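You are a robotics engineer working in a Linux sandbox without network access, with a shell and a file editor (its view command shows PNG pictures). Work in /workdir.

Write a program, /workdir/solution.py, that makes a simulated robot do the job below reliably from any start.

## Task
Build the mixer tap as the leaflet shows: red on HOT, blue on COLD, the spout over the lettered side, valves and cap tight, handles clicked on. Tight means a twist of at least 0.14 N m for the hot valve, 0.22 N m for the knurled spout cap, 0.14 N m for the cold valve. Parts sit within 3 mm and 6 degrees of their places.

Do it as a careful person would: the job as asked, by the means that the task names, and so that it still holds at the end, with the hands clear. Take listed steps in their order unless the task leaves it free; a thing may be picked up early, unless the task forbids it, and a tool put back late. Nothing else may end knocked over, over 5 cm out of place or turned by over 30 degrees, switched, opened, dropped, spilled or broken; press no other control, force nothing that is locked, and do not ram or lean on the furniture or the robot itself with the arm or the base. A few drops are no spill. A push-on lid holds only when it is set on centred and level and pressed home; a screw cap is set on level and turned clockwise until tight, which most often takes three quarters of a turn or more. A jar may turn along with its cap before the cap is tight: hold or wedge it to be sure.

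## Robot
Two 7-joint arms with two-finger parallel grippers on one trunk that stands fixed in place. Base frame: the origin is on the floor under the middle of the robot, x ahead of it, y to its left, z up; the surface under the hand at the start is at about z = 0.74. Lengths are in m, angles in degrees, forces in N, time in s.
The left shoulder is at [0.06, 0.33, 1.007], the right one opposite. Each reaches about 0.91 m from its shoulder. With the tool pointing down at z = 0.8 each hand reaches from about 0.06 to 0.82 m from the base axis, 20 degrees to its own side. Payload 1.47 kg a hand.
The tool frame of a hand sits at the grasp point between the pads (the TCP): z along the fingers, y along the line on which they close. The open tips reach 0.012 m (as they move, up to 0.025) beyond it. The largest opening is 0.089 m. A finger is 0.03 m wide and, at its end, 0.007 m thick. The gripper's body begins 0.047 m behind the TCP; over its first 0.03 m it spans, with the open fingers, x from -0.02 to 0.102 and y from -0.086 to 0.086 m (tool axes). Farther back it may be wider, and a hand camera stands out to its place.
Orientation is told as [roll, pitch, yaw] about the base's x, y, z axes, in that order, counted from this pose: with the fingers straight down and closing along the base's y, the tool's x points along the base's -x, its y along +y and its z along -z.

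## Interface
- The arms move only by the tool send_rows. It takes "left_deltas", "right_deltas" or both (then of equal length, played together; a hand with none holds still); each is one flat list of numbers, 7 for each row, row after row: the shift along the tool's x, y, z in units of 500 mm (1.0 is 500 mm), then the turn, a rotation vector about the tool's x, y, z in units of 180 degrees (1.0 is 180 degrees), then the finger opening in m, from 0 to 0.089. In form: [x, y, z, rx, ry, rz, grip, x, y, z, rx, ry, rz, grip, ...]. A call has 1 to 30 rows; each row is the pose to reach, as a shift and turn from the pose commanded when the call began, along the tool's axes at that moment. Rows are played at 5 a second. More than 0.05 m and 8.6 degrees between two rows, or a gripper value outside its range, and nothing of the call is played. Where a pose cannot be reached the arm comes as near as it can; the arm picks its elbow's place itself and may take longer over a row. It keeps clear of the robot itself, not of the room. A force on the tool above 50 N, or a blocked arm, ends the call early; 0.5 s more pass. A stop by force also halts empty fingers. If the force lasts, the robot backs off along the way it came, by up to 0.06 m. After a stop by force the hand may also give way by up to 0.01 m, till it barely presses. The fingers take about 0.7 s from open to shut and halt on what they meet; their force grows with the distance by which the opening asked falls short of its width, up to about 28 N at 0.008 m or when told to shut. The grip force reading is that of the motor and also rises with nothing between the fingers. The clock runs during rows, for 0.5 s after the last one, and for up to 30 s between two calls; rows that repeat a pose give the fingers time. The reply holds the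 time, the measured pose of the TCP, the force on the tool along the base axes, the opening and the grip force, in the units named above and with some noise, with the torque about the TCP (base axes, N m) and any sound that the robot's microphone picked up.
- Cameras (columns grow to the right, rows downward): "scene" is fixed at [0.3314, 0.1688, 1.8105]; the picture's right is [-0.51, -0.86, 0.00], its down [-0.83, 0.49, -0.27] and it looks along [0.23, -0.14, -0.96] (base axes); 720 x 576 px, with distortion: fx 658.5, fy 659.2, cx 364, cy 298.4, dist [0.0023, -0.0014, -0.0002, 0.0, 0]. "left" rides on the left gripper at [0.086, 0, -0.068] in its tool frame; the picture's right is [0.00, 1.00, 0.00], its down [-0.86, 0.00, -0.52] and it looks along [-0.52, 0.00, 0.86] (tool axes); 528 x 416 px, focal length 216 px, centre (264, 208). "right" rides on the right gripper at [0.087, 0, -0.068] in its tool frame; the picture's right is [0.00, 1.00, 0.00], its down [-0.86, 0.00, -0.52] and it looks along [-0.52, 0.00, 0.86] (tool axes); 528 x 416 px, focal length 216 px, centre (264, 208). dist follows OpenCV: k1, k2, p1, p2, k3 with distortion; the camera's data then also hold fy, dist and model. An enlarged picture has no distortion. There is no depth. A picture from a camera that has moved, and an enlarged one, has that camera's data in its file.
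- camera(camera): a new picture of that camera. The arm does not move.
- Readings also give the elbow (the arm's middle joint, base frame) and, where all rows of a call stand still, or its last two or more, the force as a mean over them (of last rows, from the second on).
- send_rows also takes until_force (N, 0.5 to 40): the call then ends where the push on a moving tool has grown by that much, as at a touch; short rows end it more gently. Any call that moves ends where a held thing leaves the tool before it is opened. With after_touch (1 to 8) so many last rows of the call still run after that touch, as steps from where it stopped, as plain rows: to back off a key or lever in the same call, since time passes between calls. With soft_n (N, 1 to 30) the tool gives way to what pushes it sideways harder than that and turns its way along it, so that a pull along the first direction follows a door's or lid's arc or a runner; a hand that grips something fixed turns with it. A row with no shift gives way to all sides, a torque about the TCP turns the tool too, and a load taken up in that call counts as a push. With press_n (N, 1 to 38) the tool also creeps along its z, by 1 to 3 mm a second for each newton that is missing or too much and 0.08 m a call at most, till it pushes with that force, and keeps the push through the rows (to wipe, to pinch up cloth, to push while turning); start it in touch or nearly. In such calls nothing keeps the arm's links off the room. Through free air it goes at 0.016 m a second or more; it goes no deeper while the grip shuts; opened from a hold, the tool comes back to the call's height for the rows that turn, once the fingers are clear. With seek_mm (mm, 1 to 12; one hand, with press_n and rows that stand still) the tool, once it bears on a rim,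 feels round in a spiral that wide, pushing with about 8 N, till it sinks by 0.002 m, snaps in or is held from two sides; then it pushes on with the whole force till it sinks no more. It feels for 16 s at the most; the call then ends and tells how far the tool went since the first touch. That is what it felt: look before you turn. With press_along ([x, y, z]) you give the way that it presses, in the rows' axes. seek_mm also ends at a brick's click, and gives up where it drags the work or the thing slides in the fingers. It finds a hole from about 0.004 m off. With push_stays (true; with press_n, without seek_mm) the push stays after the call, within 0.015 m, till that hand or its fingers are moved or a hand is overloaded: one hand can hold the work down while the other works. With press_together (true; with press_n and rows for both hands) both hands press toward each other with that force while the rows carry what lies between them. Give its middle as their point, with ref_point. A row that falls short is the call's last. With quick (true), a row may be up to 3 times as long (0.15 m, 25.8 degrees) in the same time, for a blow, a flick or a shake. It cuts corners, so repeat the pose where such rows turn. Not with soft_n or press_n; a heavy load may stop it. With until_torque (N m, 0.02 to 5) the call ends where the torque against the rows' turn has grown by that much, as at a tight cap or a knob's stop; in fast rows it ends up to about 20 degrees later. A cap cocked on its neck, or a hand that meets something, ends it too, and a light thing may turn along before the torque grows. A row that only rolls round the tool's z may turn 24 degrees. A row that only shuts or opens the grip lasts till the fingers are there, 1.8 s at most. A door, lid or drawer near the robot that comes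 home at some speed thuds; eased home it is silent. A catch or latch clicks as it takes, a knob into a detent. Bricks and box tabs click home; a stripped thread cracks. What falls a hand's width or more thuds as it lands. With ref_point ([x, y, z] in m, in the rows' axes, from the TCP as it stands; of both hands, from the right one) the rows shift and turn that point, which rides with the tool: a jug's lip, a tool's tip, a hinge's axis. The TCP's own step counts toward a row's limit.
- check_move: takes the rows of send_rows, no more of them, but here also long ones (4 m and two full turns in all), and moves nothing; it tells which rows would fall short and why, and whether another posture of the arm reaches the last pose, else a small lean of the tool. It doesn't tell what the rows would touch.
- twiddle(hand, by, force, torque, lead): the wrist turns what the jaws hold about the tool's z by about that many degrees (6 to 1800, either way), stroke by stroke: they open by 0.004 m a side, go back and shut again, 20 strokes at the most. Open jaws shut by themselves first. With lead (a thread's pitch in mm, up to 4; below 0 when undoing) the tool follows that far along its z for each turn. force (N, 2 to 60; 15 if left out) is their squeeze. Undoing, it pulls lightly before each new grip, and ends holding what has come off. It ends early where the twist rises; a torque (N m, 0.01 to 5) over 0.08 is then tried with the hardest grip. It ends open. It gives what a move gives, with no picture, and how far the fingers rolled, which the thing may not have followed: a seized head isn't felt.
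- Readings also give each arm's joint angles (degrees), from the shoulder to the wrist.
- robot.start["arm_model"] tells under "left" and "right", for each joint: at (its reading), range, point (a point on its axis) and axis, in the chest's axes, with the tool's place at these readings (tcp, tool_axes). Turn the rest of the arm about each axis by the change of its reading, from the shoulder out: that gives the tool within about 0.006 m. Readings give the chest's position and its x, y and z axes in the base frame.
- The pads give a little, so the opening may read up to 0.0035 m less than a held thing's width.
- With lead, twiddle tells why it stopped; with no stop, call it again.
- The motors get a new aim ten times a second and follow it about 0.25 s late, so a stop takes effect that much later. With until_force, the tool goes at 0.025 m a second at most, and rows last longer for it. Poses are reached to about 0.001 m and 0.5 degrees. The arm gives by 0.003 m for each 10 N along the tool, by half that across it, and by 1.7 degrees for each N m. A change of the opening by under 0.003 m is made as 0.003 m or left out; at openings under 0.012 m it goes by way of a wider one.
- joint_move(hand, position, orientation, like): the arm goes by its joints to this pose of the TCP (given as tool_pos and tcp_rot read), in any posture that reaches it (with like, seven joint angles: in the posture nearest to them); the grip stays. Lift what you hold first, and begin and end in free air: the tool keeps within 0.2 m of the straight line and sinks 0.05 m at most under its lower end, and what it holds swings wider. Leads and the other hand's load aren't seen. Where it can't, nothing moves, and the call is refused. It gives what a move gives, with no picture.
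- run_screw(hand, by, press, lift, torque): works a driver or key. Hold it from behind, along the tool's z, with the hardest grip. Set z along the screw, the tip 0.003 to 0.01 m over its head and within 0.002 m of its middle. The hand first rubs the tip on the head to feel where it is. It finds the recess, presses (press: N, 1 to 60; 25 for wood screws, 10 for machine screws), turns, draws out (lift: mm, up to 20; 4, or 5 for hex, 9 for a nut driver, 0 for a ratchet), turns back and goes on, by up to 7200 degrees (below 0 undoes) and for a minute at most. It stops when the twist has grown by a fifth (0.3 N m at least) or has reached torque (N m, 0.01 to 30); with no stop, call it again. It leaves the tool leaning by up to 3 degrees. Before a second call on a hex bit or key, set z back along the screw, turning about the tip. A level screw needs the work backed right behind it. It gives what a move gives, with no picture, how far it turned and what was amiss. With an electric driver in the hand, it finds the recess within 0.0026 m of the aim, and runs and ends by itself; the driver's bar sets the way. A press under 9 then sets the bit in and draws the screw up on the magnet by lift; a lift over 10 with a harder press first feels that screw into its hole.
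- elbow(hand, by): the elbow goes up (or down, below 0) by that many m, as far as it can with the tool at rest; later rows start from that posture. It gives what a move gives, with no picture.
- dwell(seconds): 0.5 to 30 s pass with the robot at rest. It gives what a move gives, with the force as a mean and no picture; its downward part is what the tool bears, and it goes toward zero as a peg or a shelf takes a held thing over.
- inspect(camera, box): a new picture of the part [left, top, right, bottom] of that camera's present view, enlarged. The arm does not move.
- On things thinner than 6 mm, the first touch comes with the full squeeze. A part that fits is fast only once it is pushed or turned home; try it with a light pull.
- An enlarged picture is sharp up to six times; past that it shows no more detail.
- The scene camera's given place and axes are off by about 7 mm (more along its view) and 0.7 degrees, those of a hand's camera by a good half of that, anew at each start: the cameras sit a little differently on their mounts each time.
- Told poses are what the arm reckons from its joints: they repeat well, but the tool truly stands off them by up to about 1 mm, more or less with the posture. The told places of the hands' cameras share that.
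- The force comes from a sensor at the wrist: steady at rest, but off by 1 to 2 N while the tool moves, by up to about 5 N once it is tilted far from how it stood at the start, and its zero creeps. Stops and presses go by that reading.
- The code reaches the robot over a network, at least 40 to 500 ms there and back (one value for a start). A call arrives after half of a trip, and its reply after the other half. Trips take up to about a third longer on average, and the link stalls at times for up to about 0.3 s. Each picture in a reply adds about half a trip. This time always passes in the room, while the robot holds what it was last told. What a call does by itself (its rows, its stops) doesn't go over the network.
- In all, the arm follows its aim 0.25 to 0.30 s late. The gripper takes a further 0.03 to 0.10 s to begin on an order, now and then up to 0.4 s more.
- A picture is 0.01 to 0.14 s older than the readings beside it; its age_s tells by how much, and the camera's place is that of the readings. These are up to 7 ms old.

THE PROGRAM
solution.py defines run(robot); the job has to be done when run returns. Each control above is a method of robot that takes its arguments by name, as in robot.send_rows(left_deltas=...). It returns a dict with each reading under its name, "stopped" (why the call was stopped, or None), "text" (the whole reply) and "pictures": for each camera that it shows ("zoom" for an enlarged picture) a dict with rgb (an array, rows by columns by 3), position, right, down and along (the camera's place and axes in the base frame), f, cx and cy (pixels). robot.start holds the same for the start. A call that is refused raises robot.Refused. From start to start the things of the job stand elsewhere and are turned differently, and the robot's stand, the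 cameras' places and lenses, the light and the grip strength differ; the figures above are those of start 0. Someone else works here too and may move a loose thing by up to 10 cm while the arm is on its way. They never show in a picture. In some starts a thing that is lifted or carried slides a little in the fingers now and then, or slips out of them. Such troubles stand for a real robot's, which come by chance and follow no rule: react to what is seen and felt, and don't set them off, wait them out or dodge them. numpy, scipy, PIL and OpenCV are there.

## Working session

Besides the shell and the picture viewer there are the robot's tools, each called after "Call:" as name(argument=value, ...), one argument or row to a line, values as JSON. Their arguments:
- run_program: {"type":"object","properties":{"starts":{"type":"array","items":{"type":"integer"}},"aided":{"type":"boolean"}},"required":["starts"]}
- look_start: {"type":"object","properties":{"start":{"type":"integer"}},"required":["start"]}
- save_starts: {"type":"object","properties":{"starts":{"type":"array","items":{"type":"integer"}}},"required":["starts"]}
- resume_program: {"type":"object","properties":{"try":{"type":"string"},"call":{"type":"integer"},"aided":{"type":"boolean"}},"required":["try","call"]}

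Start 0 reads:
t: 0.0
left_tool_pos: [0.3826, 0.0834, 1.0712]
left_tcp_rot: [0.0, 0.0, 0.1]
left_wrist_force: [0.0, 0.0, 0.0]
left_torque: [0.0, 0.0, 0.0]
left_gripper_width: 0.0888
left_grasp_force: 0.0
left_joint angles: [42.2, -14.1, -4.1, 114.6, -1.0, 79.6, -141.6]
left_elbow: [0.047, 0.3472, 1.3039]
right_tool_pos: [0.4077, -0.2192, 1.0675]
right_tcp_rot: [0.0, 0.0, 0.0]
right_wrist_force: [0.0, 0.0, 0.0]
right_torque: [0.0, 0.0, 0.0]
right_gripper_width: 0.0888
right_grasp_force: 0.0
right_joint angles: [78.1, -35.1, -44.7, 121.1, -23.9, 85.9, -139.0]
right_elbow: [0.068, -0.473, 1.268]
chest position: [-0.0002, 0.0001, 1.0071]
chest axes: [[1.0, 0.0004, 0.0], [-0.0004, 1.0, 0.0], [0.0, 0.0, 1.0]]
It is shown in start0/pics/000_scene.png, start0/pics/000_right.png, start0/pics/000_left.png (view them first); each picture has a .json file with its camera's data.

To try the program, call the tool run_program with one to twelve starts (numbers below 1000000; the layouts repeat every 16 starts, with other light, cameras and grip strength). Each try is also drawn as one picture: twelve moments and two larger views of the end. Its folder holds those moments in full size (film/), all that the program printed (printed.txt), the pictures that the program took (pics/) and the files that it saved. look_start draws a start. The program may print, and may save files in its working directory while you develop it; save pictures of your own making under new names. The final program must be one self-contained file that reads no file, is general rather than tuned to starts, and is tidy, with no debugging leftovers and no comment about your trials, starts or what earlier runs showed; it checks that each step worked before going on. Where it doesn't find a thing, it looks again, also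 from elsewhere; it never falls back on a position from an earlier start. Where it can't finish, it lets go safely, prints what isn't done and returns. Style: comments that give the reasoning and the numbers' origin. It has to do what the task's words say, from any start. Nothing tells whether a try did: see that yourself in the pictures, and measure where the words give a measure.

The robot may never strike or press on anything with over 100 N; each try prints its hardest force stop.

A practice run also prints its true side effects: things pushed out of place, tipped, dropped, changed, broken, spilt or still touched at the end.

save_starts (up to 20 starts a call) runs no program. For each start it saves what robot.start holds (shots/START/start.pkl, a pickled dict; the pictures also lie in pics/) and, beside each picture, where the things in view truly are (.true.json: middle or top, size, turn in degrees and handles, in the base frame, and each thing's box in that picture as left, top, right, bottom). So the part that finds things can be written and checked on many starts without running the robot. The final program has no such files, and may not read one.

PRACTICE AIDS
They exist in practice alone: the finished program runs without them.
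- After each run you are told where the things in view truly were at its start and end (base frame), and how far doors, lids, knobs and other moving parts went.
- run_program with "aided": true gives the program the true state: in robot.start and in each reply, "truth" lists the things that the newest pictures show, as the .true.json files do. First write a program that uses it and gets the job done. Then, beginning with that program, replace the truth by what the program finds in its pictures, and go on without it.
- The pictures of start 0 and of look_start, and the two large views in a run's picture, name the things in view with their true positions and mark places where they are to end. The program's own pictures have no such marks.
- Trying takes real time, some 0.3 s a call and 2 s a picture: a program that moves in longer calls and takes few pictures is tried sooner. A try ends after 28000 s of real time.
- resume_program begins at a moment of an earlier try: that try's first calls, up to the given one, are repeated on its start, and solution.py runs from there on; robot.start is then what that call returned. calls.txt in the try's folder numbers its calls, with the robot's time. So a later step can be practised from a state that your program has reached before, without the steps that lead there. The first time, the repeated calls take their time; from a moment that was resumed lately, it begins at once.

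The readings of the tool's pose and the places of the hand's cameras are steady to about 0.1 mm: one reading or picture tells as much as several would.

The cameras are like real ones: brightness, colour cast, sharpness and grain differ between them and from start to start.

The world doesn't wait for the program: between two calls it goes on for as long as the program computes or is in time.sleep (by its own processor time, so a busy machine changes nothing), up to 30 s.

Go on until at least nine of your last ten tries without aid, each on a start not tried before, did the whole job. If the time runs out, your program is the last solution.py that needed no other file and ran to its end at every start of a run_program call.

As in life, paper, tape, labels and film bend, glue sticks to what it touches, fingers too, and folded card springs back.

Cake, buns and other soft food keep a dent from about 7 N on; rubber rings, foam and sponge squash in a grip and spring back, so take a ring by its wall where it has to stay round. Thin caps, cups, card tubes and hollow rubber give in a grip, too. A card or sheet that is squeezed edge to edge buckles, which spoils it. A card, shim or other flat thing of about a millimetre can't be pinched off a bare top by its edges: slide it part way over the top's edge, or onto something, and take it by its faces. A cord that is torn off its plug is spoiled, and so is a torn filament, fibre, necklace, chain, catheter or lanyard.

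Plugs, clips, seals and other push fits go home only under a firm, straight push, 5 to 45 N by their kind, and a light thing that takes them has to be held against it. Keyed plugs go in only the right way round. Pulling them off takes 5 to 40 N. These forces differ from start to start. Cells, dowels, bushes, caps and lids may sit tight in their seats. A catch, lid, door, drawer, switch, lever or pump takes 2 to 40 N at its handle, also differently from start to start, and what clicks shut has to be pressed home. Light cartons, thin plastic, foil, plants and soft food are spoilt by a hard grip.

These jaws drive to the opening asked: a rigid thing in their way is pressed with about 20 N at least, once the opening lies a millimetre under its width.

```bash
cd /workdir; ls -laR . | head -50; cat start0/pics/*.json; nproc; free -g; python3 -c "import cv2, scipy, numpy; print(cv2.__version__, scipy.__version__, numpy.__version__)"; pip list 2>/dev/null
```

```text
.:
total 16
drwxr-xr-x  4 agent agent 4096 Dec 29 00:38 .
drwxr-xr-x 22 root  root  4096 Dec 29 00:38 ..
drwxr-xr-x  2 agent agent 4096 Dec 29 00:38 pics
drwxr-xr-x  3 agent agent 4096 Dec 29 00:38 start0

./pics:
total 8
drwxr-xr-x 2 agent agent 4096 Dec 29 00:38 .
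drwxr-xr-x 4 agent agent 4096 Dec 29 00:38 ..

./start0:
total 12
drwxr-xr-x 3 agent agent 4096 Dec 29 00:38 .
drwxr-xr-x 4 agent agent 4096 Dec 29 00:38 ..
drwxr-xr-x 2 agent agent 4096 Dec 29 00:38 pics

./start0/pics:
total 1236
drwxr-xr-x 2 agent agent   4096 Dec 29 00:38 .
drwxr-xr-x 3 agent agent   4096 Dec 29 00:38 ..
-rw-r--r-- 1 agent agent    195 Jan  1  1970 000_left.json
-rw-r--r-- 1 agent agent 347813 Jan  1  1970 000_left.png
-rw-r--r-- 1 agent agent    192 Jan  1  1970 000_right.json
-rw-r--r-- 1 agent agent 336161 Jan  1  1970 000_right.png
-rw-r--r-- 1 agent agent    272 Jan  1  1970 000_scene.json
-rw-r--r-- 1 agent agent 555498 Jan  1  1970 000_scene.png
{"position": [0.2966, 0.0839, 1.1387], "right": [-0.0006, 1.0, -0.0019], "down": [0.8559, 0.0016, 0.517], "along": [0.517, -0.0013, -0.8559], "f": 216.1, "cx": 264.0, "cy": 208.0, "age_s": 0.129}{"position": [0.3213, -0.2185, 1.1348], "right": [0.001, 1.0, -0.0018], "down": [0.8553, -0.0, 0.5182], "along": [0.5182, -0.002, -0.8553], "f": 216.1, "cx": 264.0, "cy": 208.0, "age_s": 0.12}{"position": [0.3314, 0.1688, 1.8105], "right": [-0.5117, -0.8592, 0.0], "down": [-0.8272, 0.4927, -0.27], "along": [0.232, -0.1382, -0.9629], "f": 658.5, "cx": 364.0, "cy": 298.4, "fy": 659.2, "dist": [0.0023, -0.0014, -0.0002, 0.0, 0], "model": "radial", "age_s": 0.118}2
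               total        used        free      shared  buff/cache   available
Mem:               3           0           3           0           0           3
Swap:              0           0           0
4.12.0 1.16.1 2.3.5
```

View /workdir/start0/pics/000_scene.png

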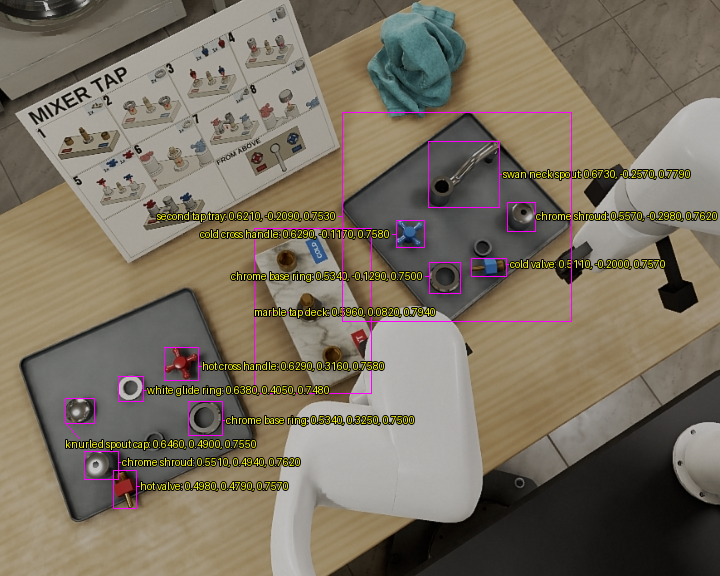

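View /workdir/start0/pics/000_right.png

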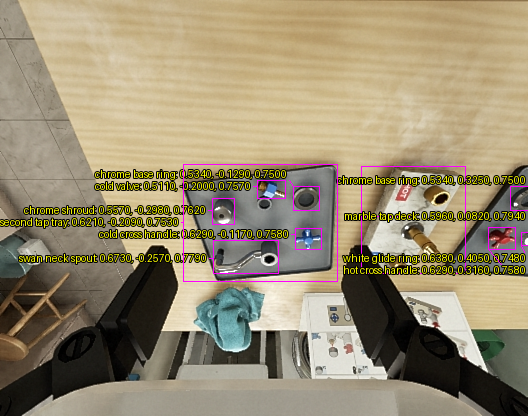

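View /workdir/start0/pics/000_left.png

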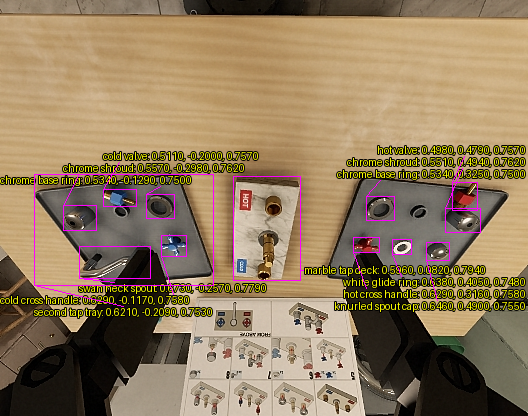

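Call:
save_starts(
  starts=[0,1,2,3,4,5,6,7,8,9,10,11,12,13,14,15],
)

```text
shots/0: start.pkl, pics/000_scene.true.json, pics/000_right.true.json, pics/000_left.true.json
shots/1: start.pkl, pics/000_scene.true.json, pics/000_right.true.json, pics/000_left.true.json
shots/2: start.pkl, pics/000_scene.true.json, pics/000_right.true.json, pics/000_left.true.json
shots/3: start.pkl, pics/000_scene.true.json, pics/000_right.true.json, pics/000_left.true.json
shots/4: start.pkl, pics/000_scene.true.json, pics/000_right.true.json, pics/000_left.true.json
shots/5: start.pkl, pics/000_scene.true.json, pics/000_right.true.json, pics/000_left.true.json
shots/6: start.pkl, pics/000_scene.true.json, pics/000_right.true.json, pics/000_left.true.json
shots/7: start.pkl, pics/000_scene.true.json, pics/000_right.true.json, pics/000_left.true.json
shots/8: start.pkl, pics/000_scene.true.json, pics/000_right.true.json, pics/000_left.true.json
shots/9: start.pkl, pics/000_scene.true.json, pics/000_right.true.json, pics/000_left.true.json
shots/10: start.pkl, pics/000_scene.true.json, pics/000_right.true.json, pics/000_left.true.json
shots/11: start.pkl, pics/000_scene.true.json, pics/000_right.true.json, pics/000_left.true.json
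shots/12: start.pkl, pics/000_scene.true.json, pics/000_right.true.json, pics/000_left.true.json
shots/13: start.pkl, pics/000_scene.true.json, pics/000_right.true.json, pics/000_left.true.json
shots/14: start.pkl, pics/000_scene.true.json, pics/000_right.true.json, pics/000_left.true.json
shots/15: start.pkl, pics/000_scene.true.json, pics/000_right.true.json, pics/000_left.true.json
```

```bash
cd /workdir; cat > solution.py <<'E'
import numpy as np
from PIL import Image
def run(robot):
    s=robot.start
    print({k:(v if k not in('pictures',) else list(v)) for k,v in s.items()})
    boxes=[(10,0,350,270),(10,60,150,180),(90,40,230,160),(150,10,290,130),(200,0,330,110),(70,150,200,260),(130,110,260,220),(190,80,340,200),(240,220,390,400),(380,120,560,300),(50,330,240,520)]
    for i,b in enumerate(boxes):
        r=robot.inspect(camera='scene',box=list(b))
        print(r['text'])
        p=r['pictures']['zoom']
        print({k:(v if k!='rgb' else v.shape) for k,v in p.items()})
E
```

```text
(no output)
```

Call:
run_program(
  starts=[0],
  aided=true,
)

```text
start 0: the program ran to its end; ended at 4 s after 11 calls; force stops 0; side effects: none; picture: runs/002_start0/film.png
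truly, at the start (base frame, m): marble tap deck middle [0.596, 0.082, 0.794], turned -5.0 degrees; chrome base ring middle [0.534, 0.325, 0.75], turned -96.0 degrees; chrome shroud middle [0.551, 0.494, 0.762], turned -96.0 degrees; chrome base ring middle [0.534, -0.129, 0.75], turned -82.0 degrees; chrome shroud middle [0.557, -0.298, 0.762], turned -82.0 degrees; white glide ring middle [0.638, 0.405, 0.748], turned -96.0 degrees; swan neck spout middle [0.673, -0.257, 0.779], turned 8.0 degrees; hot valve middle [0.498, 0.479, 0.757], turned -96.0 degrees; hot cross handle middle [0.629, 0.316, 0.758], turned -96.0 degrees; cold valve middle [0.511, -0.2, 0.757], turned 156.0 degrees; cold cross handle middle [0.629, -0.117, 0.758], turned -82.0 degrees; knurled spout cap middle [0.646, 0.49, 0.755], turned -96.0 degrees; second tap tray middle [0.621, -0.209, 0.753], turned -82.0 degrees
truly, at the end (base frame, m): marble tap deck middle [0.596, 0.082, 0.794], turned -5.0 degrees; chrome base ring middle [0.534, 0.325, 0.75], turned -96.0 degrees; chrome shroud middle [0.551, 0.494, 0.762], turned -96.0 degrees; chrome base ring middle [0.534, -0.129, 0.75], turned -82.0 degrees; chrome shroud middle [0.557, -0.298, 0.762], turned -82.0 degrees; white glide ring middle [0.638, 0.405, 0.748], turned -96.0 degrees; swan neck spout middle [0.673, -0.257, 0.779], turned 8.0 degrees; hot valve middle [0.498, 0.479, 0.757], turned -96.0 degrees; hot cross handle middle [0.629, 0.316, 0.758], turned -96.0 degrees; cold valve middle [0.511, -0.2, 0.757], turned 156.0 degrees; cold cross handle middle [0.629, -0.117, 0.758], turned -82.0 degrees; knurled spout cap middle [0.646, 0.49, 0.755], turned -96.0 degrees; second tap tray middle [0.621, -0.209, 0.753], turned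 -82.0 degrees
.6, 'cx': 1344.4, 'cy': 1245.5, 'age_s': 0.134, 'rgb': (579, 720, 3)}
4.83 times; it has an f, cx and cy of its own
{'position': array([0.3314, 0.1688, 1.8105]), 'right': array([-0.5117, -0.8592,  0.    ]), 'down': array([-0.8272,  0.4927, -0.27  ]), 'along': array([ 0.232 , -0.1382, -0.9629]), 'f': 3179.6, 'cx': 1055.0, 'cy': 1390.1, 'age_s': 0.122, 'rgb': (579, 720, 3)}
5.27 times; it has an f, cx and cy of its own
{'position': array([0.3314, 0.1688, 1.8105]), 'right': array([-0.5117, -0.8592,  0.    ]), 'down': array([-0.8272,  0.4927, -0.27  ]), 'along': array([ 0.232 , -0.1382, -0.9629]), 'f': 3470.1, 'cx': 881.4, 'cy': 1569.6, 'age_s': 0.134, 'rgb': (579, 720, 3)}
5.27 times; it has an f, cx and cy of its own
{'position': array([0.3314, 0.1688, 1.8105]), 'right': array([-0.5117, -0.8592,  0.    ]), 'down': array([-0.8272,  0.4927, -0.27  ]), 'along': array([ 0.232 , -0.1382, -0.9629]), 'f': 3467.6, 'cx': 1565.3, 'cy': 780.2, 'age_s': 0.122, 'rgb': (579, 720, 3)}
5.27 times; it has an f, cx and cy of its own
{'position': array([0.3314, 0.1688, 1.8105]), 'right': array([-0.5117, -0.8592,  0.    ]), 'down': array([-0.8272,  0.4927, -0.27  ]), 'along': array([ 0.232 , -0.1382, -0.9629]), 'f': 3467.6, 'cx': 1249.6, 'cy': 990.7, 'age_s': 0.134, 'rgb': (579, 720, 3)}
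4.80 times; it has an f, cx and cy of its own
{'position': array([0.3314, 0.1688, 1.8105]), 'right': array([-0.5117, -0.8592,  0.    ]), 'down': array([-0.8272,  0.4927, -0.27  ]), 'along': array([ 0.232 , -0.1382, -0.9629]), 'f': 3160.6, 'cx': 834.9, 'cy': 1048.4, 'age_s': 0.123, 'rgb': (579, 720, 3)}
3.22 times; it has an f, cx and cy of its own
{'position': array([0.3314, 0.1688, 1.8105]), 'right': array([-0.5117, -0.8592,  0.    ]), 'down': array([-0.8272,  0.4927, -0.27  ]), 'along': array([ 0.232 , -0.1382, -0.9629]), 'f': 2119.3, 'cx': 517.5, 'cy': 251.8, 'age_s': 0.135, 'rgb': (579, 720, 3)}
3.22 times; it has an f, cx and cy of its own
{'position': array([0.3314, 0.1688, 1.8105]), 'right': array([-0.5117, -0.8592,  0.    ]), 'down': array([-0.8272,  0.4927, -0.27  ]), 'along': array([ 0.232 , -0.1382, -0.9629]), 'f': 2120.2, 'cx': 18.7, 'cy': 573.4, 'age_s': 0.123, 'rgb': (579, 720, 3)}
3.05 times; it has an f, cx and cy of its own
{'position': array([0.3314, 0.1688, 1.8105]), 'right': array([-0.5117, -0.8592,  0.    ]), 'down': array([-0.8272,  0.4927, -0.27  ]), 'along': array([ 0.232 , -0.1382, -0.9629]), 'f': 2008.1, 'cx': 1027.5, 'cy': -96.4, 'age_s': 0.111, 'rgb': (579, 720, 3)}
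```

```bash
cd /workdir; ls -R runs | head -80; head -c 5000 runs/002_start0/printed.txt; cat shots/0/pics/000_scene.true.json; ls shots/0/pics
```

```text
runs:
002_start0

runs/002_start0:
calls.txt
film
film.png
pics
printed.txt
solution.py

runs/002_start0/film:
00_0s.png
01_0s.png
02_0s.png
03_0s.png
04_0s.png
05_0s.png
06_4s.png
07_4s.png
08_4s.png
09_4s.png
10_4s.png
11_4s.png

runs/002_start0/pics:
000_left.json
000_left.png
000_right.json
000_right.png
000_scene.json
000_scene.png
001_zoom.json
001_zoom.png
002_zoom.json
002_zoom.png
003_zoom.json
003_zoom.png
004_zoom.json
004_zoom.png
005_zoom.json
005_zoom.png
006_zoom.json
006_zoom.png
007_zoom.json
007_zoom.png
008_zoom.json
008_zoom.png
009_zoom.json
009_zoom.png
010_zoom.json
010_zoom.png
011_zoom.json
011_zoom.png
{'stopped': None, 'text': 't: 0.0\nleft_tool_pos: [0.3826, 0.0834, 1.0712]\nleft_tcp_rot: [0.0, 0.0, 0.1]\nleft_wrist_force: [0.0, 0.0, 0.0]\nleft_torque: [0.0, 0.0, 0.0]\nleft_gripper_width: 0.0888\nleft_grasp_force: 0.0\nleft_joint angles: [42.2, -14.1, -4.1, 114.6, -1.0, 79.6, -141.6]\nleft_elbow: [0.047, 0.3472, 1.3039]\nright_tool_pos: [0.4077, -0.2192, 1.0675]\nright_tcp_rot: [0.0, 0.0, 0.0]\nright_wrist_force: [0.0, 0.0, 0.0]\nright_torque: [0.0, 0.0, 0.0]\nright_gripper_width: 0.0888\nright_grasp_force: 0.0\nright_joint angles: [78.1, -35.1, -44.7, 121.1, -23.9, 85.9, -139.0]\nright_elbow: [0.068, -0.473, 1.268]\nchest position: [-0.0002, 0.0001, 1.0071]\nchest axes: [[1.0, 0.0004, 0.0], [-0.0004, 1.0, 0.0], [0.0, 0.0, 1.0]]', 't': 0.0, 'left_tool_pos': [0.3826, 0.0834, 1.0712], 'left_tcp_rot': [0.0, 0.0, 0.1], 'left_wrist_force': [0.0, 0.0, 0.0], 'left_torque': [0.0, 0.0, 0.0], 'left_gripper_width': 0.0888, 'left_grasp_force': 0.0, 'left_joint angles': [42.2, -14.1, -4.1, 114.6, -1.0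, 79.6, -141.6], 'left_elbow': [0.047, 0.3472, 1.3039], 'right_tool_pos': [0.4077, -0.2192, 1.0675], 'right_tcp_rot': [0.0, 0.0, 0.0], 'right_wrist_force': [0.0, 0.0, 0.0], 'right_torque': [0.0, 0.0, 0.0], 'right_gripper_width': 0.0888, 'right_grasp_force': 0.0, 'right_joint angles': [78.1, -35.1, -44.7, 121.1, -23.9, 85.9, -139.0], 'right_elbow': [0.068, -0.473, 1.268], 'chest position': [-0.0002, 0.0001, 1.0071], 'chest axes': [[1.0, 0.0004, 0.0], [-0.0004, 1.0, 0.0], [0.0, 0.0, 1.0]], 'truth': [{'name': 'marble tap deck', 'centre': [0.596, 0.082, 0.794], 'size': [0.25, 0.12, 0.108], 'yaw': -5.0, 'tilt': 0, 'foot_top_z': [0.74, 0.848]}, {'name': 'chrome base ring', 'centre': [0.534, 0.325, 0.75], 'size': [0.052, 0.052, 0.012], 'yaw': -96.0, 'tilt': 0, 'foot_top_z': [0.744, 0.756]}, {'name': 'chrome shroud', 'centre': [0.551, 0.494, 0.762], 'size': [0.041, 0.041, 0.036], 'yaw': -96.0, 'tilt': 0, 'foot_top_z': [0.744, 0.78]}, {'name': 'chrome base ring', 'centre': [0.534, -0.129, 0.75], 'size': [0.052, 0.052, 0.012], 'yaw': -82.0, 'tilt': 0, 'foot_top_z': [0.744, 0.756]}, {'name': 'chrome shroud', 'centre': [0.557, -0.298, 0.762], 'size': [0.041, 0.041, 0.036], 'yaw': -82.0, 'tilt': 0, 'foot_top_z': [0.744, 0.78]}, {'name': 'white glide ring', 'centre': [0.638, 0.405, 0.748], 'size': [0.038, 0.038, 0.009], 'yaw': -96.0, 'tilt': 0, 'foot_top_z': [0.744, 0.753]}, {'name': 'swan neck spout', 'centre': [0.673, -0.257, 0.779], 'size': [0.038, 0.148, 0.071], 'yaw': 8.0, 'tilt': 0, 'foot_top_z': [0.744, 0.815]}, {'name': 'hot valve', 'centre': [0.498, 0.479, 0.757], 'size': [0.03, 0.026, 0.056], 'yaw': -96.0, 'tilt': 87, 'foot_top_z': [0.743, 0.772]}, {'name': 'hot cross handle', 'centre': [0.629, 0.316, 0.758], 'size': [0.056, 0.056, 0.028], 'yaw': -96.0, 'tilt': 0, 'foot_top_z':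 [0.744, 0.772]}, {'name': 'cold valve', 'centre': [0.511, -0.2, 0.757], 'size': [0.03, 0.026, 0.056], 'yaw': 156.0, 'tilt': 90, 'foot_top_z': [0.744, 0.77]}, {'name': 'cold cross handle', 'centre': [0.629, -0.117, 0.758], 'size': [0.056, 0.056, 0.028], 'yaw': -82.0, 'tilt': 0, 'foot_top_z': [0.744, 0.772]}, {'name': 'knurled spout cap', 'centre': [0.646, 0.49, 0.755], 'size': [0.038, 0.038, 0.023], 'yaw': -96.0, 'tilt': 0, 'foot_top_z': [0.744, 0.767]}, {'name': 'second tap tray', 'centre': [0.621, -0.209, 0.753], 'size': [0.3, 0.28, 0.026], 'yaw': -82.0, 'tilt': 0, 'foot_top_z': [0.74, 0.766]}], 'pictures': ['scene', 'right', 'left'], 'arm_model': {'left': {'at': [42.17, -14.15, -4.14, 114.57, -1.02, 79.57, -141.62], 'range': [[-175.0, 175.0], [-116.0, 118.0], [-175.0, 175.0], [-3.0, 181.0], [-175.0, 175.0], [-95.0, 178.0], [-175.0, 175.0]], 'point': [[0.06, 0.33, 0.0], [0.06, 0.33, 0.0], [0.0069, 0.3781, 0.2841], [0.0471, 0.3468, 0.2969], [0.3232, 0.1302, 0.3109], [0.3232, 0.1302, 0.3109], [0.3827, 0.0831, 0.2139]], 'axis': [[0.0, 0.0, -1.0], [0.6713, 0.7412, 0.0], [0.1812, -0.1641, -0.9697], [0.6177, 0.7862, -0.0176], [-0.7713, 0.6101, 0.1815], [0.6204, 0.7843, -0.0001], [0.0004, -0.0002, 1.0]], 'slides': [False, False, False, False, False, False, False], 'tcp': [0.3827, 0.0831, 0.0641], 'tool_axes': [[-1.0, -0.0007, 0.0004], [-0.0007, 1.0, 0.0002], [-0.0004, 0.0002, -1.0]]}, 'right': {'at': [78.08, -35.14, -44.66, 121.08, -23.94, 85.85, -139.0], 'range': [[-175.0, 175.0], [-116.0, 118.0], [-175.0, 175.0], [-3.0, 181.0], [-175.0, 175.0], [-95.0, 178.0], [-175.0, 175.0]], 'point': [[0.06, -0.33, 0.0], [0.06, -0.33, 0.0], [0.0252, -0.495, 0.2396], [0.0676, -0.4728, 0.2611], [0.35, -0.2693, 0.3072], [0.35, -0.2693, 0.3072], [0.4075, -0.2194, 0.2103]], 'axis': [[0.0, 0.0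, 1.0], [-0.9784, 0.2066, 0.0], [-0.1189, -0.5632, 0.8177], [-0.5772, 0.7093, 0.4046], [0.7533, 0.6538, -0.0715], [-0.6554, 0.7553, -0.0001], [0.0007, 0.0004, -1.0]], 'slides': [False, False, False, False, False, False, False], 'tcp': [0.4076, -0.2194, 0.0605], 'tool_axes': [[-1.0, 0.0009, -0.0007], [0.0009, 1.0, 0.0004], [0.0007, 0.0004, -1.0]]}}}
2.12 times; it has an f, cx and cy of{"time_s": 0.0, "things": [{"name": "marble tap deck", "centre": [0.596, 0.082, 0.794], "size": [0.25, 0.12, 0.108], "yaw": -5.0, "tilt": 0, "foot_top_z": [0.74, 0.848], "box": [254, 228, 371, 393]}, {"name": "chrome base ring", "centre": [0.534, 0.325, 0.75], "size": [0.052, 0.052, 0.012], "yaw": -96.0, "tilt": 0, "foot_top_z": [0.744, 0.756], "box": [188, 401, 222, 435]}, {"name": "chrome shroud", "centre": [0.551, 0.494, 0.762], "size": [0.041, 0.041, 0.036], "yaw": -96.0, "tilt": 0, "foot_top_z": [0.744, 0.78], "box": [84, 451, 118, 479]}, {"name": "chrome base ring", "centre": [0.534, -0.129, 0.75], "size": [0.052, 0.052, 0.012], "yaw": -82.0, "tilt": 0, "foot_top_z": [0.744, 0.756], "box": [429, 262, 460, 293]}, {"name": "chrome shroud", "centre": [0.557, -0.298, 0.762], "size": [0.041, 0.041, 0.036], "yaw": -82.0, "tilt": 0, "foot_top_z": [0.744, 0.78], "box": [507, 202, 535, 231]}, {"name": "white glide ring", "centre": [0.638, 0.405, 0.748], "size": [0.038, 0.038, 0.009], "yaw": -96.0, "tilt": 0, "foot_top_z": [0.744, 0.753], "box": [118, 376, 143, 401]}, {"name": "swan neck spout", "centre": [0.673, -0.257, 0.779], "size": [0.038, 0.148, 0.071], "yaw": 8.0, "tilt": 0, "foot_top_z": [0.744, 0.815], "box": [428, 141, 499, 207]}, {"name": "hot valve", "centre": [0.498, 0.479, 0.757], "size": [0.03, 0.026, 0.056], "yaw": -96.0, "tilt": 87, "foot_top_z": [0.743, 0.772], "box": [113, 470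, 136, 508]}, {"name": "hot cross handle", "centre": [0.629, 0.316, 0.758], "size": [0.056, 0.056, 0.028], "yaw": -96.0, "tilt": 0, "foot_top_z": [0.744, 0.772], "box": [164, 347, 198, 380]}, {"name": "cold valve", "centre": [0.511, -0.2, 0.757], "size": [0.03, 0.026, 0.056], "yaw": 156.0, "tilt": 90, "foot_top_z": [0.744, 0.77], "box": [471, 258, 506, 276]}, {"name": "cold cross handle", "centre": [0.629, -0.117, 0.758], "size": [0.056, 0.056, 0.028], "yaw": -82.0, "tilt": 0, "foot_top_z": [0.744, 0.772], "box": [396, 220, 424, 247]}, {"name": "knurled spout cap", "centre": [0.646, 0.49, 0.755], "size": [0.038, 0.038, 0.023], "yaw": -96.0, "tilt": 0, "foot_top_z": [0.744, 0.767], "box": [65, 398, 94, 423]}, {"name": "second tap tray", "centre": [0.621, -0.209, 0.753], "size": [0.3, 0.28, 0.026], "yaw": -82.0, "tilt": 0, "foot_top_z": [0.74, 0.766], "box": [342, 112, 571, 321]}]}000_left.json
000_left.png
000_left.true.json
000_right.json
000_right.png
000_right.true.json
000_scene.json
000_scene.png
000_scene.true.json
```

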